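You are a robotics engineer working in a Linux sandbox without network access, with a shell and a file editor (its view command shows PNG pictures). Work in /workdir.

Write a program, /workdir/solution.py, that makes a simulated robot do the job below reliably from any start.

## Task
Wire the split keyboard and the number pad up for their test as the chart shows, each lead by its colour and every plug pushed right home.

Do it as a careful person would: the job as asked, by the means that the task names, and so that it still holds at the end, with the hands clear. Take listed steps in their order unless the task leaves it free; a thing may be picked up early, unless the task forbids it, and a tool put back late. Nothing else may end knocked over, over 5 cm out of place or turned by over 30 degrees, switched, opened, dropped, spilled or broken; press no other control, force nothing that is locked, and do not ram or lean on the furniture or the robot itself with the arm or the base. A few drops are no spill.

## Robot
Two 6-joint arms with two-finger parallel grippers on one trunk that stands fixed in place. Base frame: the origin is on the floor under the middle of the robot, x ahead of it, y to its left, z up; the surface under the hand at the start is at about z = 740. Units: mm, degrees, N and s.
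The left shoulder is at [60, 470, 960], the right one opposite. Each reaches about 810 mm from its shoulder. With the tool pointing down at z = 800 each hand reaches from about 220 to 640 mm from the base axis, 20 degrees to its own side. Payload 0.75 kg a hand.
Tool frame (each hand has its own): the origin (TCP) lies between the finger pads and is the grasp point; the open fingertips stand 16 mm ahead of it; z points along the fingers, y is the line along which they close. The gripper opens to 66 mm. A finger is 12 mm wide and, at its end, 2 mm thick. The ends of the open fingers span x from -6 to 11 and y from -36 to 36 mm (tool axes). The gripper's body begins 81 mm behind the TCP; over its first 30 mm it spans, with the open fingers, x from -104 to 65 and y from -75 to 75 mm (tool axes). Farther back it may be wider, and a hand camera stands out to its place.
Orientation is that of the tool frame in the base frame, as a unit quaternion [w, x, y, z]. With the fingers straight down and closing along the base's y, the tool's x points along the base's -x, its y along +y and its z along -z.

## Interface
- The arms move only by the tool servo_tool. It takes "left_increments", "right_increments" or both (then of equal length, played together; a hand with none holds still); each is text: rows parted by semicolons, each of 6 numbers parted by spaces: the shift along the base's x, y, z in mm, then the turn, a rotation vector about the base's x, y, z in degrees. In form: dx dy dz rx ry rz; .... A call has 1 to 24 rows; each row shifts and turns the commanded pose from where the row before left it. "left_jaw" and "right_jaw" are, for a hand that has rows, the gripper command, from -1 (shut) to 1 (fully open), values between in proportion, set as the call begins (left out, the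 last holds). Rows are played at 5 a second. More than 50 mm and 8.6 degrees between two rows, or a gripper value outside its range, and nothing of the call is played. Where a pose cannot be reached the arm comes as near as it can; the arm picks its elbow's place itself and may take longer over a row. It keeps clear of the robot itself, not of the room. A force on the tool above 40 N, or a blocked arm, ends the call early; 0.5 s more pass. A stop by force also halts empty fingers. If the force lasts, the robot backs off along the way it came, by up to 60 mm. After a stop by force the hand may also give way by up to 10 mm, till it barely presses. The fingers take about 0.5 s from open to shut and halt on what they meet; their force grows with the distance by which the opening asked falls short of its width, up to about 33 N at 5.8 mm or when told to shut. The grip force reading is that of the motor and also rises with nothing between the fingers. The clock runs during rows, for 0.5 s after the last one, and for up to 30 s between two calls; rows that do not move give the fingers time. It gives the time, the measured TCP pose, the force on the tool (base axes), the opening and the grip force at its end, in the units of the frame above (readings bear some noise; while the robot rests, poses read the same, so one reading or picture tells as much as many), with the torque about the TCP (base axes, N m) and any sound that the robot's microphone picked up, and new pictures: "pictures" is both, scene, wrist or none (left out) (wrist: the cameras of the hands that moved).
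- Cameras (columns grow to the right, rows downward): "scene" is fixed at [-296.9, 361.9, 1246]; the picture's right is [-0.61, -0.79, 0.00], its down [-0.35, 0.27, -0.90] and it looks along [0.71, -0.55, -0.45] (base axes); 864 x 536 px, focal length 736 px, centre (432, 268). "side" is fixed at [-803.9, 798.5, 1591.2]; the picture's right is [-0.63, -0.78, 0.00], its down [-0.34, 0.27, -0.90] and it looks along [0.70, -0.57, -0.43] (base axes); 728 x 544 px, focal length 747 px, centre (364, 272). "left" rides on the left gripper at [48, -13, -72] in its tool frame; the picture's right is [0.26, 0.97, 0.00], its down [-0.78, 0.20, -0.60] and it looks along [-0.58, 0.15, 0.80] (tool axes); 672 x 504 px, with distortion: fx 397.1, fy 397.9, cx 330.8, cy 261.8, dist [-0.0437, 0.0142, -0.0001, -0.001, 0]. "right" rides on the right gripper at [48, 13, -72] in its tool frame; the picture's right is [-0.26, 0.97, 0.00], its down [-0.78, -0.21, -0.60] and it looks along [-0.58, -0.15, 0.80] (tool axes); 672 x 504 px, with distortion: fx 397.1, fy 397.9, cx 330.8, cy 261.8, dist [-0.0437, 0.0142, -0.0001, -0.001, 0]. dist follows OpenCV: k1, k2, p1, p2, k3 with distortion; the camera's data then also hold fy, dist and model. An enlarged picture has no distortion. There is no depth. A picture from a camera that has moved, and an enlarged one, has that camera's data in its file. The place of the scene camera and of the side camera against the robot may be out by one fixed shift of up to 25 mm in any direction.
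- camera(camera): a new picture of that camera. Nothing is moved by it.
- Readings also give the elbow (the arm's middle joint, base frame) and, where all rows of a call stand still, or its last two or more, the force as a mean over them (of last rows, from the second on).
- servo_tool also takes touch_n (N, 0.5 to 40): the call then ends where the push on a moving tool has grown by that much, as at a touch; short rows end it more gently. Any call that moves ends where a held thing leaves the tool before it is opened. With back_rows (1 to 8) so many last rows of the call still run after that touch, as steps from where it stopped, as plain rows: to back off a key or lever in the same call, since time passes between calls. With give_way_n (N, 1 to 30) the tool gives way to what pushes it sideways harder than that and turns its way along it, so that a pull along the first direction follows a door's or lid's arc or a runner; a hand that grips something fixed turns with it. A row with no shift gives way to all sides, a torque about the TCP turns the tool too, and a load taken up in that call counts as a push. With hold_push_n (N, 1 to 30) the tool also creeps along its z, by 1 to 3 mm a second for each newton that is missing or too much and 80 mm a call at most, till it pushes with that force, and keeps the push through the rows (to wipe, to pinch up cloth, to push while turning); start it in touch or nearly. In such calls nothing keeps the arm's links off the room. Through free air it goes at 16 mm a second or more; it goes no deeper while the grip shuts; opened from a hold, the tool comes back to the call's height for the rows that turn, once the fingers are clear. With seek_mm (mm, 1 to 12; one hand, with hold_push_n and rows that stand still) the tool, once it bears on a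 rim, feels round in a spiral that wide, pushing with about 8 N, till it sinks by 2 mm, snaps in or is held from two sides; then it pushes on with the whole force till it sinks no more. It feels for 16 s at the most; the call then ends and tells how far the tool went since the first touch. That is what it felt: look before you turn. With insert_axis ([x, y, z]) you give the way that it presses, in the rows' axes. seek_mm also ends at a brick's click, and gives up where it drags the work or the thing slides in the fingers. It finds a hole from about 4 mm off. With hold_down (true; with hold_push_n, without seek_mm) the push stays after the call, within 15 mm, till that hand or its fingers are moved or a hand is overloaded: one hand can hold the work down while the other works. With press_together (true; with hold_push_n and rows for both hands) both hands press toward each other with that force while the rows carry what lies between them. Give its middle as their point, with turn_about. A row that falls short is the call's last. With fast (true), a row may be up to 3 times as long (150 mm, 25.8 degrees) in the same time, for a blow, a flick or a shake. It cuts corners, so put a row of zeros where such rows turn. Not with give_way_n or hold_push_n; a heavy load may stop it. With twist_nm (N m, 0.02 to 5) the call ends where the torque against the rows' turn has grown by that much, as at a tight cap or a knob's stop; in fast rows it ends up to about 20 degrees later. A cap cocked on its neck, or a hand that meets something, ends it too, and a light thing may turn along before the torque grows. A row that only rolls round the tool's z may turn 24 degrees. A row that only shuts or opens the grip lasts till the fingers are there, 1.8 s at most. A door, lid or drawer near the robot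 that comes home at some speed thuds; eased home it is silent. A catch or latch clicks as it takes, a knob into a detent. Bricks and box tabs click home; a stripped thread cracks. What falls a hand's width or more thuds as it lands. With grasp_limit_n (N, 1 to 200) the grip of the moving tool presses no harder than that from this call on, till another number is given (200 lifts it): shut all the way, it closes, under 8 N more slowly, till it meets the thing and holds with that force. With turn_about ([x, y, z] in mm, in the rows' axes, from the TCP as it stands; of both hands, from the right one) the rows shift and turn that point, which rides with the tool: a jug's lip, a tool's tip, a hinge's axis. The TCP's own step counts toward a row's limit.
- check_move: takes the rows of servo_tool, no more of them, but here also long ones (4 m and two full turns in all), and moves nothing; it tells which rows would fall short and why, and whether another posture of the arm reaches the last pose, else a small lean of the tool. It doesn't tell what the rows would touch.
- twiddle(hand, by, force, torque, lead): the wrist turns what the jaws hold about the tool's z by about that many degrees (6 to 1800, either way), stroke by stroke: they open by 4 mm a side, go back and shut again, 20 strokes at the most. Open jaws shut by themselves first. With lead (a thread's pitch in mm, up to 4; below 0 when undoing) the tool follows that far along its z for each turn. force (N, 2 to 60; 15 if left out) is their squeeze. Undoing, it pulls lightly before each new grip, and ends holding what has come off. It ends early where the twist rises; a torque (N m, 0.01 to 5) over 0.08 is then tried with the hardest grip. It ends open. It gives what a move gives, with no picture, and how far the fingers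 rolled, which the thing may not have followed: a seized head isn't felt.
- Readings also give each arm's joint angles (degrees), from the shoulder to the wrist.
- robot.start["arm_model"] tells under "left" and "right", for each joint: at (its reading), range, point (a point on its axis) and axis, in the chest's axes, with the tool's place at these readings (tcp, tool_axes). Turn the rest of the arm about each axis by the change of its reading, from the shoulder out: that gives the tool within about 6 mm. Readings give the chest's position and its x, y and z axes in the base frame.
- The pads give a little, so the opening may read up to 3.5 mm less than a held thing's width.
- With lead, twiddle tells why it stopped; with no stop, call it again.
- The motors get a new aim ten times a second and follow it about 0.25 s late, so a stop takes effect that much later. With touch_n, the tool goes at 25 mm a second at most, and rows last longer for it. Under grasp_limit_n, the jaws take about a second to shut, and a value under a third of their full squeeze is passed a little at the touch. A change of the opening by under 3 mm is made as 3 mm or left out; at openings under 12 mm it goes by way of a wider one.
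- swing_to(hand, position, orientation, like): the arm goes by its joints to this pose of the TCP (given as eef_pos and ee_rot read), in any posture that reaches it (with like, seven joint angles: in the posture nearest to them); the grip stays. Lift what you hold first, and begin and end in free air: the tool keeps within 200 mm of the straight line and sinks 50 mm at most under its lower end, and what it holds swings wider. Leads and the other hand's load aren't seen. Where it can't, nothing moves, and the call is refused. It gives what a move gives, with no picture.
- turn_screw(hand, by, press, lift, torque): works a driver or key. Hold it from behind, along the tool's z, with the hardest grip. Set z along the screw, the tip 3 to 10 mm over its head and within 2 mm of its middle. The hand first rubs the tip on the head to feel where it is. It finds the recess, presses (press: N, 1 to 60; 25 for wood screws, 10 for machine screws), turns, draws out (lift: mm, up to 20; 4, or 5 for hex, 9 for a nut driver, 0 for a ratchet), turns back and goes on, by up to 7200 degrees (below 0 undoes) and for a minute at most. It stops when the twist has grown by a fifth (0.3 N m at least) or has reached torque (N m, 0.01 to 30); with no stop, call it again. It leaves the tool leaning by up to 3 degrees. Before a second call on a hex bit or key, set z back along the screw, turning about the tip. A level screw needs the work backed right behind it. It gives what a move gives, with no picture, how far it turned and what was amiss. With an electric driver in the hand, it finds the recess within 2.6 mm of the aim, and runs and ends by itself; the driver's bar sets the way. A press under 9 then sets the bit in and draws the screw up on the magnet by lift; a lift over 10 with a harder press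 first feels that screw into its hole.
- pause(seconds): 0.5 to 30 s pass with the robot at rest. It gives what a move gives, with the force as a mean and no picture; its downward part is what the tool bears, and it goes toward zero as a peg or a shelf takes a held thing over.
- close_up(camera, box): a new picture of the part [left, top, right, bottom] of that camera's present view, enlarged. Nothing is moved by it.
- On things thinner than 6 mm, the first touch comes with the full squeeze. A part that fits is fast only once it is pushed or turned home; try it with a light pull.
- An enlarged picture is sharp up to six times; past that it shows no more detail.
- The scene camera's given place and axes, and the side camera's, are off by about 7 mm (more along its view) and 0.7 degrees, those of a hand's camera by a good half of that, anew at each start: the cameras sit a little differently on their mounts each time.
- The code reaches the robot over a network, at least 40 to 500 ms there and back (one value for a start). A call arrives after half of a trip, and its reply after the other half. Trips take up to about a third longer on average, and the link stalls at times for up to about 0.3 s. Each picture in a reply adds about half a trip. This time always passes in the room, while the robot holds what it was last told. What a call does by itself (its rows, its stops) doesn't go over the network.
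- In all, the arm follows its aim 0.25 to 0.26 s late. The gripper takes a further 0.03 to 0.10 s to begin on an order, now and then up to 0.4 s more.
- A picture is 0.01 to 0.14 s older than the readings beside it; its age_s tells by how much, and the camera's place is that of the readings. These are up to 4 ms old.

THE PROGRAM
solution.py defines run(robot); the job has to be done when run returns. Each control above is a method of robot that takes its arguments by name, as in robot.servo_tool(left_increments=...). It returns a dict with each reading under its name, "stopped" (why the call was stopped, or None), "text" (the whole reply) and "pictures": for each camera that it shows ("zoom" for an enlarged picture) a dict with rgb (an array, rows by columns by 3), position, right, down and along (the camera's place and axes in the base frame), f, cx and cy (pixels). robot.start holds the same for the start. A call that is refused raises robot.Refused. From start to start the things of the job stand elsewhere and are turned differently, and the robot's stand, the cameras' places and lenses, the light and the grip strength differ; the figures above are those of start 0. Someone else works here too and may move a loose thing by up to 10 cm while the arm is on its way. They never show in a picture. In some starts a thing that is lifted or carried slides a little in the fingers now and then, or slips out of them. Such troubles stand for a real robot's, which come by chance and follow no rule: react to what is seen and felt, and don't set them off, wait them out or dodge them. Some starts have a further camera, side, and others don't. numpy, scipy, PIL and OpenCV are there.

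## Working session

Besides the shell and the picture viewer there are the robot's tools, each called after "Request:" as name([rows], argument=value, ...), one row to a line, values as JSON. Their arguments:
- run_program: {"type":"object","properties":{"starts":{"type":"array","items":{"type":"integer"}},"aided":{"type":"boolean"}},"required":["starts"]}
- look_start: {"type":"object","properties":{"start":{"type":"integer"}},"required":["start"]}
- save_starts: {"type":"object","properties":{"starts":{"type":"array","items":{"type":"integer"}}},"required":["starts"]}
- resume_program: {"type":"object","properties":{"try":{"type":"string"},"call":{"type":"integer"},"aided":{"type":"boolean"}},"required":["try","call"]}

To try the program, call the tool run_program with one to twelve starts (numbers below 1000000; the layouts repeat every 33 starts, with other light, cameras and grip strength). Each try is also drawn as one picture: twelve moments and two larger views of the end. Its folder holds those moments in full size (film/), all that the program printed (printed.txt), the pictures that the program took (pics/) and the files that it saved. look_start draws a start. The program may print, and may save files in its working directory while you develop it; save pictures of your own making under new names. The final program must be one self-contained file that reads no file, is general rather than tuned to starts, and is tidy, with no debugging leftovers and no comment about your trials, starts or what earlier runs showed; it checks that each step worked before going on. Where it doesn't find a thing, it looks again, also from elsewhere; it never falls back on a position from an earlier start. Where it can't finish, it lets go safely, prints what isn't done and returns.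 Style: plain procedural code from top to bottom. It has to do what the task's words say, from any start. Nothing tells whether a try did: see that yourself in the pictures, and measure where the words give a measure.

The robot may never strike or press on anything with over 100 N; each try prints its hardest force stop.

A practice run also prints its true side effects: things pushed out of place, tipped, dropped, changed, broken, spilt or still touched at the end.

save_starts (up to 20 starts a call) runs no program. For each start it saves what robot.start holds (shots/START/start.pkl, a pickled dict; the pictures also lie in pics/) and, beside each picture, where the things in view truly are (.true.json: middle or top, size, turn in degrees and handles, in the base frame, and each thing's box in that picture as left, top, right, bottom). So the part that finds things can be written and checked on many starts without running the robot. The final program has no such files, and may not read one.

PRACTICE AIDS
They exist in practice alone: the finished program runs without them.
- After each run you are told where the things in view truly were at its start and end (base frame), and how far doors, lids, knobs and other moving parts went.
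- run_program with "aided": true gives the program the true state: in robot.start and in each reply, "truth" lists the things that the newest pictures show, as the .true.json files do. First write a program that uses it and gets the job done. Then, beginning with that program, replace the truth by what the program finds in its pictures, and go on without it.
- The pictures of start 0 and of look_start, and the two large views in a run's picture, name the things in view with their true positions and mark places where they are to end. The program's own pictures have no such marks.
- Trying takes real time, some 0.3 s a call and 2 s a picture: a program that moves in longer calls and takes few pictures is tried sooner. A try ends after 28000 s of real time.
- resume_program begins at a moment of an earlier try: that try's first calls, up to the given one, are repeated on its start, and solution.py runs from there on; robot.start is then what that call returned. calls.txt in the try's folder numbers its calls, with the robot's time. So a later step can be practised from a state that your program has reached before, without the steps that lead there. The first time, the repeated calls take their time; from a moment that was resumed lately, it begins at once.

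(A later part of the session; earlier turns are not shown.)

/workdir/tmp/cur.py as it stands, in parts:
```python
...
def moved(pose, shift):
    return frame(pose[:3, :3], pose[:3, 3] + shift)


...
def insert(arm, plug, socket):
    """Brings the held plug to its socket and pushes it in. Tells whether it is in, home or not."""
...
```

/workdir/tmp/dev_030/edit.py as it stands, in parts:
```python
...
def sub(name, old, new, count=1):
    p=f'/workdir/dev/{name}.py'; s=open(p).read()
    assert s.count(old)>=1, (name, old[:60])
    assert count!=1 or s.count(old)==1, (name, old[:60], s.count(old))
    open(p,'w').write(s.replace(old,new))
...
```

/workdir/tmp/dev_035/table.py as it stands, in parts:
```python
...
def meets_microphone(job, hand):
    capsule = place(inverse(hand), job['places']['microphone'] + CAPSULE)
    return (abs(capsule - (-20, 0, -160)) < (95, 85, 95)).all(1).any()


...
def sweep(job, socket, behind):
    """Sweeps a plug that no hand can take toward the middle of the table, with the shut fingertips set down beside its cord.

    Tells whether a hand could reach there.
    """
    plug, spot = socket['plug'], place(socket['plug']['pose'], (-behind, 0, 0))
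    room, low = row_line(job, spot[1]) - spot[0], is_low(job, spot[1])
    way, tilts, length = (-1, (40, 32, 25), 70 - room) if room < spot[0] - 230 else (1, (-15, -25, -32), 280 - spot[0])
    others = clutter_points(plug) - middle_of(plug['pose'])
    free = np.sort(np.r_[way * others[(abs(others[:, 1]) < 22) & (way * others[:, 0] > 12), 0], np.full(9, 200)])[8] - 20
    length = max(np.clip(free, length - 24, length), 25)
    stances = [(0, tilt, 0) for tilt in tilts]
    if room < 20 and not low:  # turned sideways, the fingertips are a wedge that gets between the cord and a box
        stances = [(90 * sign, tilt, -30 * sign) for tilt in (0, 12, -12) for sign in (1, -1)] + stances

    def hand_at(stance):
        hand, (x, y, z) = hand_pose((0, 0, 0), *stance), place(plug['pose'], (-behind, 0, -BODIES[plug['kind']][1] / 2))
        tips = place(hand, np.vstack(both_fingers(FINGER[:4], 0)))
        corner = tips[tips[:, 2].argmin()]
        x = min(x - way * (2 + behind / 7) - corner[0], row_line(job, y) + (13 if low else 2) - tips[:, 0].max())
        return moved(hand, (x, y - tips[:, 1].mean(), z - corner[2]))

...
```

```bash
cd /workdir; sed -n 1330,1690p tmp/cur.py
```

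```text
        tips = place(hand, np.vstack(both_fingers(FINGER[:4], 0)))
        corner = tips[tips[:, 2].argmin()]
        x = min(x - way * (2 + behind / 7) - corner[0], row_line(job, y) + (13 if low else 2) - tips[:, 0].max())
        return moved(hand, (x, y - tips[:, 1].mean(), z - corner[2]))

    options = [(side, stance) for stance in stances for side in (('left', 'right') if spot[1] > 0 else ('right', 'left'))]
    options = [(side, stance) for reach in (length + 7, 0) for side, stance in options
               if all(can_reach(job['arms'][side], moved(hand_at(stance), (shift * way, 0, 0))) for shift in (-8, reach))]
    if not options:
        return False
    side, stance = min(options, key=lambda option: meets_microphone(job, hand_at(option[1])))
    arm = take_arm(job, side)
    look_close(job, arm, socket, moved(hand_at(stance), middle_of(plug['pose']) - spot + (min(0, 45 * way), 0, 45)))
    hand = hand_at(stance)
    slant = max(0, stance[1] - 19) * low  # along their edges, the fingers can slide in under a keyboard that overhangs
    above = moved(hand, (-17 * np.tan(np.radians(slant)), 0, 17))
    go(arm, moved(above, (40 * way, arm['pose'][1, 3] - above[1, 3], 35)), moved(above, (40 * way, 0, 35)), opening=0)
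    settle(arm, moved(above, (16 * way, 0, 3)), 1.5, 2)
    go(arm, above, stride=3.5, free=False)
    short = (arm['pose'][0, 3] - above[0, 3], 0, 0)
    if way * short[0] > 1.5:  # the fingers touch a device, and would stick to it on their way down
        hand, above = moved(hand, short), moved(above, short)
        go(arm, above, free=False)
    for pose in route(above, moved(hand, (0, 0, -1)), 4.6):
        if go(arm, pose, stride=3, free=False)['stopped'] or arm['force'][2] > 18:
            break
    high, far = arm['pose'][2, 3] - hand[2, 3], way * (length + 0.4 * max(0, behind - 50))
    hand[2, 3] += high + np.interp(high, (2, 6), (0.5, -1.5))  # a cord that they have landed on is dragged along
    go(arm, moved(hand, (far + 4 * way, 0, 0)), stride=10, free=False)
    go(arm, moved(hand, (far, 0, 15)), moved(hand, (far, 0, 90)))
    plug['pose'] = moved(plug['pose'], (way * length * 34 / behind, 0, 0))
    return True


def shift_plug(job, socket, places, missed, swept):
    """Moves a socket's plug to one of these places, or else sweeps it to where it can be taken. Tells whether it was moved."""
    if len(missed) < 4 and move_plug(job, socket, places, missed):
        return not missed
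    for _ in range(7):
        if sweep(job, socket, sweep_spot(job, socket['plug'], swept)):
            break
    missed.clear()
    return False


def draw_lead(job, socket):
    """Draws a lead through by laying this socket's plug down far to the left; carried straight back, it would twist the lead."""
    missed, swept = [], []
    for _ in range(6):
        if not find_plug(job, socket):
            break
        if shift_plug(job, socket, far_places(job, socket), missed, swept):
            note_drawn(job, socket, socket['plug']['pose'][1, 3])
            break
    socket['draw'] = None


# ---------------------------------------------------------------- plugging in

FEEL = 4.5  # the push with which a pin feels for a mouth


def see_held(arm, plug):
    """Fits the plug in the fingers anew. Gives the enlarged view, or None if the plug isn't there."""
    if not holds(arm, plug):
        return None
    view, held = look(arm, place(arm['pose'], PINCH - (8, 0, 0)), 1.9), plug['held']
    square = frame(turn([0, np.arctan2(held[2, 0], -held[0, 0]), 0]) @ DOWN, held[:3, 3] * (1, 0, 1))
    doubt = np.r_[3, 0.6, 2, np.radians([2, 5, 1.5])]
    fits = {slid: fit_plug(view, plug['kind'], plug['colour'], view['hand'] @ square @ frame(origin=(slid, 0, 0)), doubt) for slid in (0, -6, 6)}
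    pose, quality = fits[max(fits, key=lambda slid: fits[slid][1] - abs(slid) / 75)]
    plug.update(held=inverse(view['hand']) @ pose, cover=cover_on(view, plug['kind'], pose))
    return view if quality > 0.28 else None


def pin_tip(plug):
    return plug['held'] @ frame(origin=(PINS[plug['kind']][0], 0, 0))


def hand_for(plug, socket, tip):
    """The hand's pose that holds the plug in line with a socket, its tip at this point from the mouth."""
    return mouth_of(socket) @ frame(turn([np.radians(socket['lean']), 0, 0]), tip) @ inverse(pin_tip(plug))


def tip_at(arm, plug, socket):
    """Where the tip of the held plug is, from the mouth of a socket."""
    return gap(mouth_of(socket), arm['pose'] @ pin_tip(plug))[:3]


def stand_for(arm):
    """Where a plug's tip is held, from a socket, so that the mouth shows between the fingers."""
    return np.array([-18, 0.57 * arm['mount'][1, 3], 0])


def see_both(arm, plug, socket, doubt):
    """Holds the plug before its socket and fits both anew, the face within a doubt of its depth. Tells whether both were seen."""
    for aside in (0, 4, -4):
        go(arm, hand_for(plug, socket, stand_for(arm) + (0, aside, 0)), stride=10)
        view = see_held(arm, plug)
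        if view is None or is_covered(plug['cover']):
            return False
        parts = [place(view['hand'] @ plug['held'], part) for part in plug_parts(plug['kind'])]
        views = [hiding(each, parts, 0.3) for each in (view, look(arm))]
        face, found, shown = fit_face(views, socket['face'], socket['patches'], (6, 3, 1.5, 1), 0.7,
                                      np.r_[doubt, 4, 4, np.radians([0.3] * 3)])
        if len(found) > 2 or shows_mouth(socket, found):
            socket['face'] = face
            return True
    return False


def touch_face(arm, plug, socket):
    """Touches the face with the pin, beside the mouth, and corrects its depth along the camera's line of sight."""
    sight = mouth_of(socket)[:3, 3] - (arm['pose'] @ arm['mount'])[:3, 3]
    beside = np.array([0, np.sign(stand_for(arm)[1]) * (8 + MOUTHS[plug['kind']][1] / 2), 0])
    go(arm, hand_for(plug, socket, beside + (2, 0, 0)), stride=6, free=False)
    go(arm, hand_for(plug, socket, beside + (tip_at(arm, plug, socket)[0] + 0.6, 0, 0)), push=(FEEL, 0, 0), stride=4, free=False)
    tip = tip_at(arm, plug, socket)
    socket['face'] = moved(socket['face'], sight / sight[0] * tip[0])


def enter(arm, plug, socket):
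    """Feels the pin into the mouth with a light push, from one place after another. Tells whether it went in."""
    for spot in np.array([(0, 0, 0.4), (0, 0, 1.4), (0, 0, -0.6), (0, 1.1, 0.7), (0, -1.1, 0.1)]):
        settle(arm, hand_for(plug, socket, spot - (2.5, 0, 0)), (1.3, 0.6, 0.6), 3, pin_tip(plug)[:3, 3], stride=6)
        go(arm, hand_for(plug, socket, spot + (0.7, 0, 0)), stride=3, free=False)
        drift = np.zeros(3)
        for step in range(6):
            tip = tip_at(arm, plug, socket)
            if tip[0] > (1.4 if step < 3 else 0.5) or arm['snapped']:
                return True
            if step < 5:
                drift += 0.3 * np.clip(tip - spot, -2, 2) * (0, 1, 1)
                go(arm, hand_for(plug, socket, spot - drift + (0.6, 0, 0)), push=(FEEL * (tip[0] > -1.2 or step > 0), 0, 0), free=False)
    return False


def push_home(arm, plug, socket):
    """Pushes the plug in along its axis, harder and harder, rocks it if it sticks, and pushes once more when it has snapped."""
    length, force, tip = PINS[plug['kind']][0], 5, tip_at(arm, plug, socket)
    axis = (tip - np.clip(tip, -1.2, 1.2)) * (0, 1, 1)
    rocks = [(0, 0, 0), (0, 0, 2), (0, 0, -2), (0, 2, 0), (0, -2, 0)]
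    for _ in range(25):
        home, ahead = arm['snapped'], np.clip(length - 1 - tip[0], 1, 6 if force < 10 else 1)
        stopped = go(arm, hand_for(plug, socket, axis + rocks[0] + (tip[0] + ahead, 0, 0)), push=(force, 0, 0), stride=5, free=False)['stopped']
        before, tip = tip, tip_at(arm, plug, socket)
        if tip[0] > length + 3:  # the keyboard has slid
            axis[1] = tip[1]
        if not arm['snapped'] and (tip[0] < before[0] + 2.5 or tip[0] > length - 2):
            if force < 26 and len(rocks) == 5 and not stopped:
                force += 7
            else:
                force = max(5, force - 4 * bool(stopped))
                rocks.pop(0)
        if home or not rocks or not holds(arm, plug) or (force > 19 and tip[0] < 1.8):
            break


def insert(arm, plug, socket):
    """Brings the held plug to its socket and pushes it in. Tells whether it is in, home or not."""
    arm['snapped'] = False
    if see_held(arm, plug) is None or is_covered(plug['cover']):
        return False
    start, hand = arm['pose'], moved(hand_for(plug, socket, stand_for(arm)), (-12, 0, 12))
    go(arm, moved(start, (min(0, hand[0, 3] - 28 - start[0, 3]), 0, 0)), moved(hand, (-28, 0, CARRY - hand[2, 3])), hand, stride=25)
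    if norm(arm['pose'][:3, 3] - hand[:3, 3]) > 22 or not see_both(arm, plug, socket, 3):
        return False
    for _ in range(3):
        touch_face(arm, plug, socket)
        if not see_both(arm, plug, socket, 0.1):
            return False
        if enter(arm, plug, socket):
            push_home(arm, plug, socket)
        tip = tip_at(arm, plug, socket)
        if arm['snapped'] or tip[0] > PINS[plug['kind']][0] / 2 + 1:
            return True
        inside = arm['pose']
        go(arm, hand_for(plug, socket, tip * (0, 1, 1) - (4, 0, 0)), stride=6, free=False)
        if not see_both(arm, plug, socket, 3):
            if tip[0] > 2:  # the pin sticks, and the keyboard has come along
                go(arm, inside, stride=6, push=(8, 0, 0), free=False)
            return tip[0] > 2
    return False


def push_again(arm, socket):
    """Takes hold of a plug that stands out of its socket and pushes it home. Tells whether it got hold of it."""
    kind, hand = socket['kind'], hand_pose((0, 0, 0), 0, socket['tilt'])
    plug = {'kind': kind, 'colour': socket['colour'], 'grip': {'behind': HOLD, 'width': BODIES[kind][0]},
            'held': inverse(moved(hand, (-HOLD, 0, -1) - place(hand, PINCH)))}
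    hand = hand_for(plug, socket, (PINS[kind][0] - socket['out'], 0, 0))
    settle(arm, backed(hand, 0, 20), 1.5, 2, opening=BODIES[kind][0] + 13)
    settle(arm, hand, 1, 2, stride=6)
    play(arm, [arm['aim']] * 4, 0)
    arm['snapped'], held = False, see_held(arm, plug) is not None
    if held:
        push_home(arm, plug, socket)
    let_go(arm, BODIES[kind][0])
    return held


# ---------------------------------------------------------------- the job

CHART = [('black', 'tester', 'POWER'), ('black', 'supply', 'OUT'),  # the two ends of each lead, the left one first
         ('white', 'tester', 'MIC'), ('white', 'microphone', 'OUT'),
         ('yellow', 'number pad', 'USB'), ('yellow', 'tester', 'PAD'),
         ('blue', 'left half', 'USB'), ('blue', 'tester', 'KEYS'),
         ('red', 'right half', 'LINK'), ('red', 'left half', 'LINK')]


def working_order(job, sockets):
    """The sockets in the order to serve them in.

    A lead that is in lies over those that are not, and a plug that was carried across it would wind its lead round it.
    So the leads go in from right to left, and a right plug that lies beyond one of them is first drawn through under it.
    """
    def push(socket):
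        outward = np.sign(mouth_of(socket)[1, 3] - mouth_of(mate_of(job, socket))[1, 3])
        return outward * (socket['plug']['pose'][1, 3] - mouth_of(socket)[1, 3]) if socket['plug'] else np.inf

    order = []
    for left, right in zip(sockets[::2], sockets[1::2]):
        pointing = [end['plug']['pose'][1, 0] if end['plug'] else 0 for end in (left, right)]
        if left['kind'] == right['kind'] and pointing[0] < pointing[1]:
            left['plug'], right['plug'] = right['plug'], left['plug']
        y = mouth_of(right)[1, 3]
        last = max((mouth_of(socket)[1, 3] for socket in order if mouth_of(socket)[1, 3] < y), default=-np.inf)
        if push(right) > y - last - 2 * PINS[right['kind']][0]:
            left['draw'] = min(y + 15, last + 75) + LEADS[left['colour']]
        order += sorted((left, right), key=push) if left['draw'] is None else [right, left] if 'usb' in left['kind'] else [left, right]
    return order


def check_socket(job, socket):
    """Looks at a socket and notes whether a plug is in it, how far that stands out and whether it is home. Tells whether it was seen.

    A plug is home if it was pushed home and has not come out since by more than the socket's 'limit'.
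    """
    seen = face_again(take_arm(job, socket['side']), socket)
    if seen is None and survey(job, socket):
        seen = face_again(job['arms'][socket['side']], socket)
    if seen is None:
        return False
    view, empty = seen
    out = None if empty else gap_at(socket, view)
    if out is None:
        socket['filled'] = socket['home'] = socket['home'] and not empty
    else:
        socket.update(filled=True, out=out, home=socket['home'] and out < socket['limit'], limit=min(socket['limit'], out + 0.9))
    return True


def heard_pop(job):
    """Whether a plug was heard to come out of its socket in this round."""
    return any(arm['popped'] for arm in job['arms'].values())


def fetch(job, socket):
    """Finds a socket's plug, frees it if need be, and takes it up with the hand that serves the socket. Gives the plug, or None."""
    missed, swept = [], []
    if mate_of(job, socket)['draw'] is not None:
        draw_lead(job, mate_of(job, socket))
    for _ in range(14):
        plug = None if heard_pop(job) else find_plug(job, socket)
        if plug is None:
            return None
        grip = min((make_grip(plug, behind, socket['tilt']) for behind in (HOLD, 13, 21)), key=lambda grip: round(grip['squeeze'] / 3))
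        if plug['kind'] == socket['kind'] and not missed and grip['squeeze'] < 14 and can_take(job, socket['side'], plug['kind'], plug['pose'], grip):
            if pick_up(job, socket['side'], socket, grip):
                if socket['draw'] is not None:
                    draw_along(job, job['arms'][socket['side']], socket)
                return plug
            missed.append(grip['behind'])
            if plug['kind'] == socket['kind']:
                continue
        shift_plug(job, socket, free_places(job, socket), missed, swept)
    return None


def plug_in(job, socket):
    """Sees to it that a socket has its plug home. Tells whether anything had to be done."""
    for attempt in range(5):
        if not check_socket(job, socket) or socket['home'] or attempt == 4:
            return attempt > 0
        socket['limit'] = 0.6
        if socket['filled']:
            socket['home'] = push_again(job['arms'][socket['side']], socket)
            continue
        arm, plug = job['arms'][socket['side']], fetch(job, socket)
        if plug is None:
            return True
        socket['filled'], socket['home'] = insert(arm, plug, socket), arm['snapped']
        if socket['filled'] or not holds(arm, plug):
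            let_go(arm, plug['grip']['width'])
        else:
            go(arm, backed(arm['pose'], 15, 0), backed(arm['pose'], 40, CARRY - arm['pose'][2, 3]), stride=15)
            put_down(arm, plug, next(free_places(job, socket), plug['pose']))
            if 'screws' in FACES[socket['device']]:
                push_to_rail(job, socket['device'])


def make_job(robot):
    job = {'arms': {side: make_arm(robot, side) for side in PARK}, 'chance': np.random.default_rng(0), 'sockets': []}
    for colour, device, label in CHART:
        kind, across = FACES[device]['sockets'][label]
        job['sockets'].append({'colour': colour, 'device': device, 'label': label, 'kind': kind, 'across': across, 'filled': False,
                               'home': False, 'limit': 0, 'plug': None, 'hints': [], 'draw': None, 'moves': 0, 'sense': 1})
    return job


def prepare(job):
    """Finds the devices, their sockets and the plugs. Gives the sockets that can be served, in the order to serve them in."""
    for arm in job['arms'].values():
        calibrate(arm)
    if not find_row(job):
        return []
    for device in FACES:
        if 'screws' in FACES[device]:
            push_to_rail(job, device)
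        for socket in sorted(job['sockets'], key=lambda socket: socket['across']):
            if socket['device'] == device:
                survey(job, socket)
    sockets = [socket for socket in job['sockets'] if 'face' in socket and 'face' in mate_of(job, socket)]
    for stand in STANDS[4::-1]:
        overview(job, sockets, *stand)
    for socket in sorted(sockets, key=lambda socket: -max(socket['hints'], key=lambda hint: hint[0], default=(0, (0, 0)))[1][1]):
        find_plug(job, socket)
    return working_order(job, sockets)


def wire_up(job, order):
    """Goes through the sockets, and again as long as any of them needed work: a plug may have been pulled out meanwhile."""
    for _ in range(7):
        busy = job['arms']['left']['popped'] = job['arms']['right']['popped'] = False
        for socket in order:
            busy |= plug_in(job, socket)
            if heard_pop(job):
                break
        if not busy:
            return


def run(robot):
    job = make_job(robot)
    try:
        wire_up(job, prepare(job))
    except robot.Refused as refusal:
        print('Stopped, as the robot refused a call:', refusal)
        for arm in job['arms'].values():
            if arm['pose'][2, 3] < CARRY + 10:
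                let_go(arm, 16)
    for side, arm in job['arms'].items():
        fly(arm, hand_pose(PARK[side]), OPEN)
    for socket in job['sockets']:
        if not socket['home']:
            print('Not done: the %(colour)s lead is not in the %(label)s socket of the %(device)s.' % socket)
```

```bash
cd /workdir/dev; cat > /tmp/e90.py <<'EOF'
from edit import *
sub('job', """        home, ahead = arm['snapped'], np.clip(length - 1 - tip[0], 1, 6 if force < 10 else 1)
""", """        home, force = arm['snapped'], max(force, 19 * arm['snapped'])
        ahead = np.clip(length - 1 - tip[0], 1, 6 if force < 10 else 1)
""")
sub('job', "limit=min(socket['limit'], out + 0.9))", "limit=min(socket['limit'], out + 0.35))")
sub('job', "socket['limit'] = 0.6", "socket['limit'] = 0.15")
sub('table', "else (1, (-15, -25, -32), 280 - spot[0])", "else (1, (-15, -25, -32, 0, 15), 280 - spot[0])")
sub('table', """    side, stance = min(options, key=lambda option: meets_microphone(job, hand_at(option[1])))
""", """    path = ((40 * way, 0, 35), (0, 0, 0), (length * way, 0, 0))
    side, stance = min(options, key=lambda option: sum(meets_microphone(job, moved(hand_at(option[1]), shift)) for shift in path))
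""")
EOF
PYTHONPATH=. python /tmp/e90.py; grep -n "19 \* arm\|0.35))\|= 0.15\|path = ((40" job.py table.py; cat edit.py; cat hooks.py; cat summ.sh log.sh
```

```text
job.py:96:        home, force = arm['snapped'], max(force, 19 * arm['snapped'])
job.py:209:        socket.update(filled=True, out=out, home=socket['home'] and out < socket['limit'], limit=min(socket['limit'], out + 0.35))
job.py:246:        socket['limit'] = 0.15
table.py:408:    path = ((40 * way, 0, 35), (0, 0, 0), (length * way, 0, 0))
import re
def sub(name, old, new, count=1):
    p=f'/workdir/dev/{name}.py'; s=open(p).read()
    assert s.count(old)>=1, (name, old[:60])
    assert count!=1 or s.count(old)==1, (name, old[:60], s.count(old))
    open(p,'w').write(s.replace(old,new))
def func(name, fn, new):
    p=f'/workdir/dev/{name}.py'; s=open(p).read()
    start=s.index('\ndef %s('%fn)+1
    m=re.compile(r'\n\n\n|\n*\Z').search(s,start)
    s=s[:start]+new.strip('\n')+s[m.start():] if new else s[:start]+s[m.end():]
    open(p,'w').write(s)
"""Development hooks: logging, picture keeping, checkpoints."""
import sys, os, time, pickle, cv2, numpy as np
np.set_printoptions(precision=2, suppress=True, linewidth=200)
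D = {'calls': 0, 'views': 0, 'out': None, 't0': time.time(), 'truth': {}, 'moves': []}
def say(*a):
    if D['out'] is None: D['out'] = open('out.txt', 'w', buffering=1)
    print(*[('%.2f' % x if isinstance(x, (float, np.floating)) else x) for x in a], file=D['out'])
def six(T, ref=None):
    from scipy.spatial.transform import Rotation
    if ref is not None: T = np.linalg.inv(ref) @ T
    return np.r_[T[:3, 3], np.degrees(Rotation.from_matrix(T[:3, :3]).as_rotvec())]
def trace_move(arm, reply, options, rows):
    extra = [l for l in reply['text'].split('\n') if not l.startswith(('time', 'left_', 'right_', 'chest', 'left joints', 'right joints'))]
    extra = [l[:330] for l in extra if not l.startswith('stops so far')]; opt = {k: v for k, v in options.items() if 'increments' not in k and 'jaw' not in k}
    say('    #%d %s' % (D['calls'], arm['side'][0]), rows, 'at', arm['pose'][:3, 3], 'aim', arm['aim'][:3, 3] - arm['pose'][:3, 3], 'F', np.round(arm['force']), 'w', arm['width'], opt or '', *extra, 't%.0f/%.0f' % (reply['time'], time.time() - D['t0']))
    D['moves'].append((D['calls'], arm['side'], arm['pose'], arm['aim'], arm['joints'], arm['force']))
def trace_view(arm, view):
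    os.makedirs('v', exist_ok=True)
    n = view['n'] = D['calls']
    cv2.imwrite('v/%04d.png' % n, view['rgb'][:, :, ::-1].astype(np.uint8), [cv2.IMWRITE_PNG_COMPRESSION, 1])
    meta = {k: v for k, v in view.items() if k not in ('rgb', 'soft', 'grey', 'clear')}
    meta.update(side=arm['side'], width=arm['width'], joints=arm['joints'], truth=D.get('last truth'))
    pickle.dump(meta, open('v/%04d.pkl' % n, 'wb'))
def jot(view, tag, **data):
    with open('marks.pkl', 'ab') as f: pickle.dump((view.get('n'), tag, data), f)
class Spy:
    def __init__(s, robot): s.robot = robot; s.start = robot.start; s.Refused = robot.Refused
    def __getattr__(s, name):
        if name.startswith('__'): raise AttributeError(name)
        f = getattr(s.robot, name)
        def call(**k):
            D['calls'] += 1
            r = f(**k)
            if r.get('truth'): D['last truth'] = r['truth']
            return r
        return call
    def __reduce__(s): return (int, (0,))
def checkpoint(name, state):
    pickle.dump((state, D['calls']), open('cp_%04d_%s.pkl' % (D['calls'], name.replace(' ', '_')), 'wb'))
    say('CHECKPOINT', D['calls'], name)
def restore(robot):
    """If this is a resumed try, the checkpoint whose readings match."""
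    import glob
    if robot.start['time'] < 1: return None
    want = open('/workdir/tmp/resume.txt').read().split()
    start = os.getcwd().split('_start')[-1]
    path = [p for p in want if '_start%s/' % start in p][0]
    state, D['calls'] = pickle.load(open(path, 'rb'))
    for arm in state['arms'].values(): arm['robot'] = robot
    for arm in state['arms'].values(): arm.setdefault('popped', False); arm.setdefault('least bend', np.radians(8) + max(0, arm['offsets'][4]))
    say('RESUMED', path)
    return state
def true(name):
    t = [x for x in (D.get('last truth') or []) if all(w in x['name'] for w in name.split())]
    return 'T' + ' '.join('%s/%s/%s' % (np.round(x.get('centre', x.get('top')), 1).tolist(), x.get('yaw'), x.get('tilt', '')) for x in t[:2]) if t else ''
def forced_roll(socket):
    path = '/workdir/tmp/roll%s.txt' % os.getcwd().split('_start')[-1]
    if not os.path.exists(path) or socket['kind'] != 'wide usb': return False
    D['rolls'] = D.get('rolls', 0) + 1
    return D['rolls'] <= int(open(path).read() or 0)
def wanted(order):
    only = open('/workdir/tmp/only.txt').read().split()
    return [s for s in order if not only or any(w in s['device'] or w == s['colour'] for w in only)]

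def trace_go(arm, before, joints, change, push, free, reply):
    import motion
    aim = motion.joints_for(arm, arm['aim'], arm['joints'])[0]
    with open('moves.pkl', 'ab') as f:
        pickle.dump(dict(n=D['calls'], side=arm['side'], before=before, want=joints, change=change, got=arm['joints'], aim=aim, push=push, free=free,
                         stopped=reply['stopped'], sag=arm['drift'], offsets=arm['offsets'], slack=arm['slack'], pose=arm['pose'], force=arm['force'], width=arm['width'],
                         torque=reply[arm['side'] + '_ft_torque']), f)
#!/bin/bash
for d in /workdir/runs/$1_*; do f=$d/out.txt
echo "$(basename $d): picks $(grep -c '^PICK' $f) moves $(grep -c '^MOVE' $f) sweeps $(grep -c '^SWEEP' $f) tries $(grep -c '^TRY' $f) failed $(grep -c '^TRY.*False' $f) again $(grep -c '^PUSH AGAIN' $f) badgrip $(grep -c '^gripped.*False' $f) putback $(( $(grep -c '^put' $f) - $(grep -c '^MOVE' $f) )) stops $(grep -c 'passed its limit' $f) downs $(grep -c '^down on' $f) overviews $(grep -c '^overview' $f) maxOUT $(grep '^OUT' $f | awk '$2!="None"{if(m==""||$2>m)m=$2}END{print m}') minheld $(grep '^held' $f | awk '{if(m==""||$NF<m)m=$NF}END{print m}') $(grep -c 'slid\|slipp\|left the\|dropped' $f)"
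done
#!/bin/bash
# log.sh RUN_START [pattern]: the main lines of a try
f=/workdir/runs/${1/_/_start}/out.txt
grep -v '^    #' $f | grep -E "${2:-^(ORDER|PLUG|PICK|MOVE|SWEEP|DRAW|TRY|PUSH|OUT|gripped|BACK|RESULT|CHECKP)}" | sed -E 's/np\.(float64|int32)//g; s/array//g; s/, dtype=int32//g; s/  +/ /g; s/(\.[0-9])[0-9]+ /\1 /g' | tr -d "'" | sed -E 's/behind: |tilt: |lean: |turned: |width: |opening: |aside: |squeeze: //g' | cut -c1-${3:-150}
```

```bash
cd /workdir; ls runs/039_start187 | head -30; dev/log.sh 039_start187 '' 220 | sed -n 1,140p
```

```text
calls.txt
cp_0127_black_tester.pkl
cp_0165_black_supply.pkl
cp_0206_white_tester.pkl
cp_0254_white_microphone.pkl
cp_0356_yellow_tester.pkl
cp_0393_yellow_number_pad.pkl
cp_0440_blue_tester.pkl
cp_0481_blue_left_half.pkl
cp_0522_red_right_half.pkl
cp_0561_red_left_half.pkl
cp_0618_black_tester.pkl
cp_0622_black_supply.pkl
cp_0625_white_tester.pkl
cp_0628_white_microphone.pkl
cp_0631_yellow_tester.pkl
cp_0634_yellow_number_pad.pkl
cp_0637_blue_tester.pkl
cp_0640_blue_left_half.pkl
cp_0644_red_right_half.pkl
cp_0647_red_left_half.pkl
film
film.png
marks.pkl
moves.pkl
out.txt
pics
printed.txt
solution.py
vgrep: /workdir/runs/039_startstart187/out.txt: No such file or directory
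```

```bash
cd /workdir; awk '/CHECKPOINT 254/,/CHECKPOINT 356/' runs/039_start187/out.txt | sed -E 's/np\.(float64|int32)//g; s/array//g; s/  +/ /g' | cut -c1-200 | head -120
```

```text
CHECKPOINT 254 white microphone
 #255 r 7 at [ 421.03 -386.62 869.48] aim [ -3.26 -13.06 -12.81] F [ 1. -0. 3.] w 65.40 t317/481
again microphone OUT [ 0.2 -0.56 0.07 -0.04 -0.06 -0.04] 17 17 
OUT None 0
 #258 r 6 at [ 345.63 -401.95 880.28] aim [ 1.22 -21.22 -8.38] F [-9. -2. -0.] w 65.40 t319/485
down on white [ 356.53 -403.64 747.79] 130 [(0.58, ([-12, 20], dtype=int32)), (0.31, ([ 55, -107], dtype=int32))]
 fit white large jack [ 344.93 -382.51 748.46] -102.74 roll 5.09 0.57 [0.53, 0.48, 0.39, 0.28]
PLUG white large jack [ 344.93 -382.51 748.46] -102.74 roll 5.09 microphone room 123.24 T[466.0, -254.0, 780.0]/-90.0/90 [341.0, -401.0, 748.0]/-13.0/90
MOVE to [ 379.9 -408.09 748.46 0. 0. -45. ] 0
PICK right {'behind': 39.0, 'tilt': 5.0, 'lean': 0.0, 'turned': 0.0, 'width': 5.5, 'opening': 18.5, 'aside': 0.0, 'squeeze': 0.0}
 #261 r 21 at [ 354.26 -358.75 789.69] aim [ -2.51 -15.99 -10.33] F [1. 0. 2.] w 44.50 t326/496
 fit white large jack [ 344.49 -382.73 748.29] -102.65 roll -4.41 0.27 [0.25, 0.25, 0.14]
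 fit white large jack [ 345.62 -379.99 752.46] -103.37 roll -6.40 0.38 [0.38, 0.27, 0.24]
 fit white large jack [ 341.16 -391.54 737.77] -102.84 roll -3.66 0.28 [0.25, 0.25, 0.23]
 #263 r 24 at [ 337.11 -383.48 899.84] aim [ 1.16 -19.8 -8.41] F [-7. -2. -0.] w 65.40 t332/504
 #264 r 2 at [ 338.6 -382.45 886.49] aim [ -3.32 -21.74 -12.5 ] F [ 2. -0. 3.] w 65.40 t334/506
down on white [ 344.93 -382.51 748.46] 130 [(0.73, ([0, 0], dtype=int32)), (0.32, ([13, 52], dtype=int32))]
 fit white large jack [ 344.32 -382.62 748.78] -103.25 roll -3.29 0.58 [0.54, 0.47, 0.42]
PLUG white large jack [ 344.32 -382.62 748.78] -103.25 roll -3.29 microphone room 123.85 T[466.0, -254.0, 780.0]/-90.0/90 [341.0, -401.0, 748.0]/-13.0/90
MOVE to [ 379.9 -408.09 748.78 0. 0. -45. ] 0
PICK right {'behind': 39.0, 'tilt': 5.0, 'lean': 0.0, 'turned': 0.0, 'width': 5.5, 'opening': 18.5, 'aside': 0.0, 'squeeze': 0.0}
 #267 r 21 at [ 350.29 -358.82 787.68] aim [ -1.43 -16.36 -9.6 ] F [2. 0. 3.] w 44.50 t340/515
 fit white large jack [ 344.58 -382.9 748.57] -103.06 roll -2.20 0.38 [0.33, 0.16, 0.09]
 fit white large jack [ 345.57 -380.47 752.25] -103.12 roll -6.63 0.38 [0.38, 0.23, 0.17]
 fit white large jack [ 342.72 -388.61 741.47] -101.67 roll 14.98 0.27 [0.21, 0.16, 0.09]
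 #269 r 24 at [ 339.92 -383.04 900.52] aim [ -0.08 -19.06 -7.72] F [-7. -2. -1.] w 65.40 t346/522
 #270 r 4 at [ 340.75 -383.22 885.48] aim [ -4.9 -21.41 -10.67] F [1. 0. 3.] w 65.40 t347/524
down on white [ 344.32 -382.62 748.78] 130 [(0.7, ([0, 0], dtype=int32)), (0.31, ([ 9, 50], dtype=int32))]
 fit white large jack [ 344.73 -382.56 748.22] -103.84 roll -4.09 0.59 [0.53, 0.49, 0.43]
PLUG white large jack [ 344.73 -382.56 748.22] -103.84 roll -4.09 microphone room 123.44 T[466.0, -254.0, 780.0]/-90.0/90 [341.0, -401.0, 748.0]/-13.0/90
MOVE to [ 325. -412.19 748.22 0. 0. -90. ] 0
PICK right {'behind': 24.0, 'tilt': 5.0, 'lean': 0.0, 'turned': 0.0, 'width': 14.8, 'opening': 27.8, 'aside': 0.0, 'squeeze': 0.0}
 #273 r 22 at [ 351.62 -356.92 790.36] aim [ -3.9 -18.86 -11.03] F [2. 0. 3.] w 44.50 t353/532
 fit white large jack [ 343.88 -383.81 747.46] -102.84 roll 1.81 0.41 [0.38, 0.21, 0.09]
 fit white large jack [ 345.22 -380.6 752.32] -103.27 roll -5.89 0.38 [0.38, 0.17, 0.09]
 fit white large jack [ 341.87 -390.3 739.92] -102.77 roll 1.55 0.18 [0.17, 0.09, 0.08]
 #275 r 22 at [ 338.07 -384.19 884.08] aim [ -4.27 -22.94 -10.76] F [1. 1. 2.] w 65.40 t359/540
down on white [ 344.73 -382.56 748.22] 130 [(0.73, ([0, 0], dtype=int32)), (0.31, ([ 5, 42], dtype=int32))]
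 fit white large jack [ 344.36 -382.6 748.46] -103.38 roll -2.78 0.60 [0.51, 0.42, 0.41]
PLUG white large jack [ 344.36 -382.6 748.46] -103.38 roll -2.78 microphone room 123.81 T[466.0, -254.0, 780.0]/-90.0/90 [341.0, -401.0, 748.0]/-13.0/90
MOVE to [ 379.9 -408.09 748.46 0. 0. -45. ] 0
PICK right {'behind': 9.0, 'tilt': 5.0, 'lean': 0.0, 'turned': 0.0, 'width': 14.8, 'opening': 27.8, 'aside': 0.0, 'squeeze': 16.0}
 #278 r 21 at [ 348.63 -374.96 787.99] aim [ -4.83 -16.93 -8.6 ] F [ 2. -1. 2.] w 44.50 t365/548
 fit white large jack [ 344.74 -383.38 747.71] -102.73 roll 0.83 0.39 [0.33, 0.18, 0.18]
 fit white large jack [ 345.9 -381.29 752.06] -104.17 roll 0.93 0.37 [0.34, 0.24, 0.18]
 fit white large jack [ 342.86 -388.79 740.11] -102.63 roll 13.03 0.29 [0.25, 0.18, 0.17]
 #280 r 24 at [ 337.31 -382.73 899.72] aim [ -0.95 -21.29 -6.09] F [-6. -2. -0.] w 65.40 t371/555
 #281 r 3 at [ 337.53 -383.36 886.1 ] aim [ -4.61 -21.86 -10.18] F [ 2. -0. 4.] w 65.40 t372/556
down on white [ 344.36 -382.6 748.46] 130 [(0.75, ([0, 0], dtype=int32))]
 fit white large jack [ 344.4 -382.61 748.22] -103.69 roll -3.67 0.59 [0.5, 0.42, 0.41]
PLUG white large jack [ 344.4 -382.61 748.22] -103.69 roll -3.67 microphone room 123.77 T[466.0, -254.0, 780.0]/-90.0/90 [341.0, -401.0, 748.0]/-13.0/90
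SWEEP right (0, -15, 0) 1 behind 34 room 119.16 length 25
 #284 r 3 at [ 338.3 -381.54 801.02] aim [ -6.05 -19.14 -10.04] F [ 1. -0. 4.] w 44.50 t374/561
 fit white large jack [ 344.49 -382.11 748.78] -104.49 roll -0.43 0.69 [0.69, 0.61, 0.61, 0.33]
 #286 r 4 at [ 369.44 -380.41 805.59] aim [ 0.46 -13.49 0.81] F [-2. 0. 4.] w 0.00 stopped in row 4 (right hand): the force on the tool passed its limit at 40 N (the readings are from after the stop);
 #287 r 3 at [ 372.45 -377.52 796.98] aim [ 0.45 -12.68 0.72] F [-4. -2. -1.] w 0.00 stopped in row 3 (right hand): the force on the tool passed its limit at 40 N (the readings are from after the stop
 #288 r 16 at [ 343.89 -372.15 765.64] aim [-5.73 -9.88 -4.12] F [1. 1. 2.] w 0.00 t381/572
 #289 r 4 at [ 344.83 -371.53 764.26] aim [-0.17 -8.24 -0.97] F [-5. -2. 2.] w 0.00 t382/576
 #290 r 5 at [ 342.66 -370.26 760.18] aim [ 0.13 -10. -6.31] F [-6. -1. 15.] w 0.00 t384/581
 #291 r 3 at [ 341.06 -369.24 758.38] aim [ 1.69 -10.9 -9.06] F [-8. -1. 23.] w 0.00 t385/586
set down [-3.28 -5.49 3.69]
 #292 r 4 at [ 346.32 -369.71 760.34] aim [ 0.78 -12.39 0.86] F [5. 1. 5.] w 0.00 stopped in row 4 (right hand): the force on the tool passed its limit at 44 N (the readings are from after the stop); 
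 #293 r 4 at [ 364.07 -370.35 838.5 ] aim [ 6.66 -14.17 9.17] F [-1. -0. -5.] w 0.00 t388/594
 #294 r 3 at [ 363.15 -382.72 884.11] aim [ 5.79 -15.72 8.54] F [-1. 0. -6.] w 66.10 t389/596
down on white [ 369.49 -382.11 748.78] 130 [(0.92, ([-12, -1], dtype=int32)), (0.34, ([97, 72], dtype=int32))]
 fit white large jack [ 357.79 -384.28 748.22] -96.09 roll 4.22 0.67 [0.58, 0.53, 0.44]
PLUG white large jack [ 357.79 -384.28 748.22] -96.09 roll 4.22 microphone room 110.38 T[466.0, -254.0, 780.0]/-90.0/90 [355.0, -404.0, 748.0]/174.0/90
MOVE to [ 394.9 -408.09 748.22 0. 0. -45. ] 0
PICK right {'behind': 17.0, 'tilt': 5.0, 'lean': 0.0, 'turned': 0.0, 'width': 14.8, 'opening': 27.8, 'aside': 0.0, 'squeeze': 0.0}
 #297 r 24 at [ 362.62 -368.86 784.78] aim [ -2.26 -11.37 1.62] F [2. 0. 3.] w 44.80 t396/603
 fit white large jack [ 358.08 -385.21 748.28] -96.16 roll -2.46 0.76 [0.76, 0.68, 0.68, 0.15]
 #299 r 2 at [ 357.43 -383.33 775.89] aim [ -2.09 -12.91 -0.05] F [2. 2. 2.] w 28.10 t397/606
 #300 r 7 at [ 358.85 -384.82 755.63] aim [ -0.66 -10.64 -0.32] F [-1. 1. 6.] w 28.10 t399/608
down [-0.63 0.73 1.9 -0.17 0.23 0.15]
 #301 r 2 at [ 358.25 -384.78 759.14] aim [ 3.73 -9.38 6.01] F [ 3. 2. -6.] w 28.10 t400/610
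 #302 r 4 at [ 358.61 -385.56 759.41] aim [ 3.37 -8.6 5.74] F [ 4. 2. -0.] w 13.70 t402/613
gripped 13.70 True [-12.72 -0.64 12.36 -2.56 5.32 -0.12]
 #303 r 5 at [ 358.78 -385.64 828.84] aim [ 6.58 -7.6 9.14] F [-1. -0. -6.] w 13.70 t403/616
 #304 r 11 at [ 382.54 -397.28 771.07] aim [-1.85 -9.58 0.42] F [ 1. -1. 3.] w 13.70 t406/623
 #305 r 5 at [ 386.53 -396.2 766.67] aim [ 5.11 -6.17 3.02] F [-6. -2. 2.] w 13.70 t408/626
 #306 r 6 at [ 383.26 -397.08 761.7 ] aim [-1.34 -8.98 0.07] F [ 0. -1. 3.] w 13.70 t410/629
 #307 r 5 at [ 383.63 -397.74 758.97] aim [ 8.14 -5.67 2.5 ] F [-11. -4. 9.] w 13.70 t411/631
 #308 r 6 at [ 385.84 -397.03 758.54] aim [-4.26 -8.02 -4.83] F [-3. -0. 20.] w 13.70 t413/634
put -4 [1.73 0.27 1.13]
 #309 r 2 at [ 383.58 -396.85 760.15] aim [ 6.06 -6.01 9.08] F [ 0. 0. -6.] w 13.70 t414/635
 #310 r 2 at [ 383.12 -396.27 760.27] aim [ 3.58 -6.65 5.52] F [ 1. -1. -3.] w 13.70 t415/637
 #311 r 2 at [ 383.32 -396.78 760.42] aim [ 3.37 -6.14 5.37] F [ 1. -0. -2.] w 26.60 t416/638
 #312 r 6 at [ 367.29 -381.57 835.84] aim [ 1.14 -9.99 6.75] F [ 6. 2. -3.] w 26.60 t418/639
 #313 r 13 at [ 380. -396.66 882.77] aim [ -1.8 -17.02 1.95] F [-2. -0. 2.] w 65.40 t421/641
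down on white [ 385. -398.19 748.22] 130 [(0.9, ([ 2, -1], dtype=int32))]
 fit white large jack [ 385.38 -398.82 750.28] -49.50 roll -1.98 0.81 [0.72, 0.58, 0.49]
PLUG white large jack [ 385.38 -398.82 750.28] -49.50 roll -1.98 microphone room 82.79 T[466.0, -254.0, 780.0]/-90.0/90 [390.0, -416.0, 748.0]/157.0/81
PICK right {'behind': 17.0, 'tilt': 20.0, 'lean': 0.0, 'turned': 0.0, 'width': 14.8, 'opening': 27.8, 'aside': 0.0, 'squeeze': 0.0}
 #316 r 16 at [ 375.82 -384.71 795.77] aim [ 0.42 -8.82 0.28] F [1. 1. 3.] w 45.60 t426/646
 fit white large jack [ 385.66 -398.43 750.6 ] -49.65 roll -0.42 0.80 [0.8, 0.72, 0.72]
 #318 r 2 at [ 386.53 -398.31 777.74] aim [ 6.05 -6.48 3.06] F [-6. -2. 2.] w 27.40 t427/648
 #319 r 2 at [ 381.33 -398.95 776.65] aim [ 0.28 -5.82 3.47] F [ 4. 1. -3.] w 27.40 t428/649
 #320 r 8 at [ 384.67 -396.29 756.41] aim [ 3.95 -4.24 2.36] F [-3. -1. 4.] w 27.70 t431/650
down [ 0.42 0.65 3.86 -0.28 -0.44 -0.12]
 #321 r 2 at [ 386. -396.03 757.22] aim [ 4.18 -5.52 7.26] F [ 6. 1. -4.] w 27.40 t432/651
 #322 r 4 at [ 386.11 -396.4 757.67] aim [ 4.06 -5.15 6.81] F [5. 1. 0.] w 13.70 t433/652
gripped 13.70 True [-12.96 -1.81 12.12 -0.81 20.74 -0.29]
 #323 r 5 at [ 384.12 -395.83 826.17] aim [ 9.41 -9.28 10.53] F [-2. 0. -6.] w 13.70 t435/655
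held [-14.34 0.44 12.6 -0.06 18.87 0.64] 0.74
 #325 r 12 at [ 393.74 -378. 799.07] aim [ 6.63 -2.65 3.23] F [-7. -1. 2.] w 13.70 t438/662
carried [ 0.35 -1.07 -0.11]
 #326 r 3 at [ 406.55 -375.94 788.42] aim [ 5.23 -3.34 1.85] F [-7. -1. 2.] w 13.70 t439/664
held [-15.72 0.02 13.97 -0.01 15.95 0.56] 0.61
face [ 2.75 -1.76 -1.42 0. -0.2 -0.06] 5 5 wwwwm 0.22 
 #329 r 5 at [ 423.71 -374.78 784.87] aim [ 7.18 -5.59 4.65] F [-8. -2. 2.] w 13.70 t442/670
 #330 r 3 at [ 423.79 -375.6 785.15] aim [ 7.14 -4.83 11.68] F [ 5. 2. -5.] w 13.70 t443/672
touch [-1.11 11.42 -2.63] [-1.11 -0.38 -2.63] [ 5.1 2. -4.9]
 #331 r 4 at [ 405.25 -377.19 786.88] aim [ 0.68 -3.16 6.23] F [ 8. 0. -4.] w 13.70 t444/675
held [-15.92 -0.03 14.15 0.44 15.33 0.58] 0.61
face [-0.03 0.1 -0.06 -0.04 0.25 -0.15] 6 6 wwwwwm 0.29 
 #334 r 5 at [ 419.78 -385.69 786.69] aim [ 5.19 -6.26 4.19] F [-6. -1. 2.] w 13.70 t447/680
 #335 r 2 at [ 420.27 -385.79 787.08] aim [ 2.61 -6.99 8.73] F [ 5. 2. -5.] w 13.70 t448/681
 #336 r 2 at [ 421.74 -387.13 788.66] aim [ 1.67 -5.74 8.25] F [ 7. 2. -4.] w 13.70 t449/682
ready [0. 0. 0.4] [-1.82 -0.98 0.59]
 #337 r 4 at [ 424.73 -384.53 789.02] aim [ 4.3 -7.25 3.61] F [-7. -0. 1.] w 13.70 t450/684
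```

```bash
cd /workdir/dev; grep -n "go(arm, moved(above, (40" -B3 -A3 table.py; cat > /tmp/e91.py <<'EOF'
from edit import *
sub('table', """    go(arm, moved(above, (40 * way, arm['pose'][1, 3] - above[1, 3], 35)), moved(above, (40 * way, 0, 35)), opening=0)
""", """    if go(arm, moved(above, (40 * way, arm['pose'][1, 3] - above[1, 3], 35)), moved(above, (40 * way, 0, 35)), opening=0)['stopped']:
        return False
""")
EOF
PYTHONPATH=. python /tmp/e91.py; cd /workdir; python -c "import sys; sys.path.insert(0,'dev'); import job"; rm -rf runs/03[0-8]*/pics runs/039*/pics; df -h . | tail -1
```

```text
413-    hand = hand_at(stance)
414-    slant = max(0, stance[1] - 19) * low  # along their edges, the fingers can slide in under a keyboard that overhangs
415-    above = moved(hand, (-17 * np.tan(np.radians(slant)), 0, 17))
416:    go(arm, moved(above, (40 * way, arm['pose'][1, 3] - above[1, 3], 35)), moved(above, (40 * way, 0, 35)), opening=0)
417-    settle(arm, moved(above, (16 * way, 0, 3)), 1.5, 2)
418-    go(arm, above, stride=3.5, free=False)
419-    short = (arm['pose'][0, 3] - above[0, 3], 0, 0)
/dev/vda        252G   31G   51G  38% /
```

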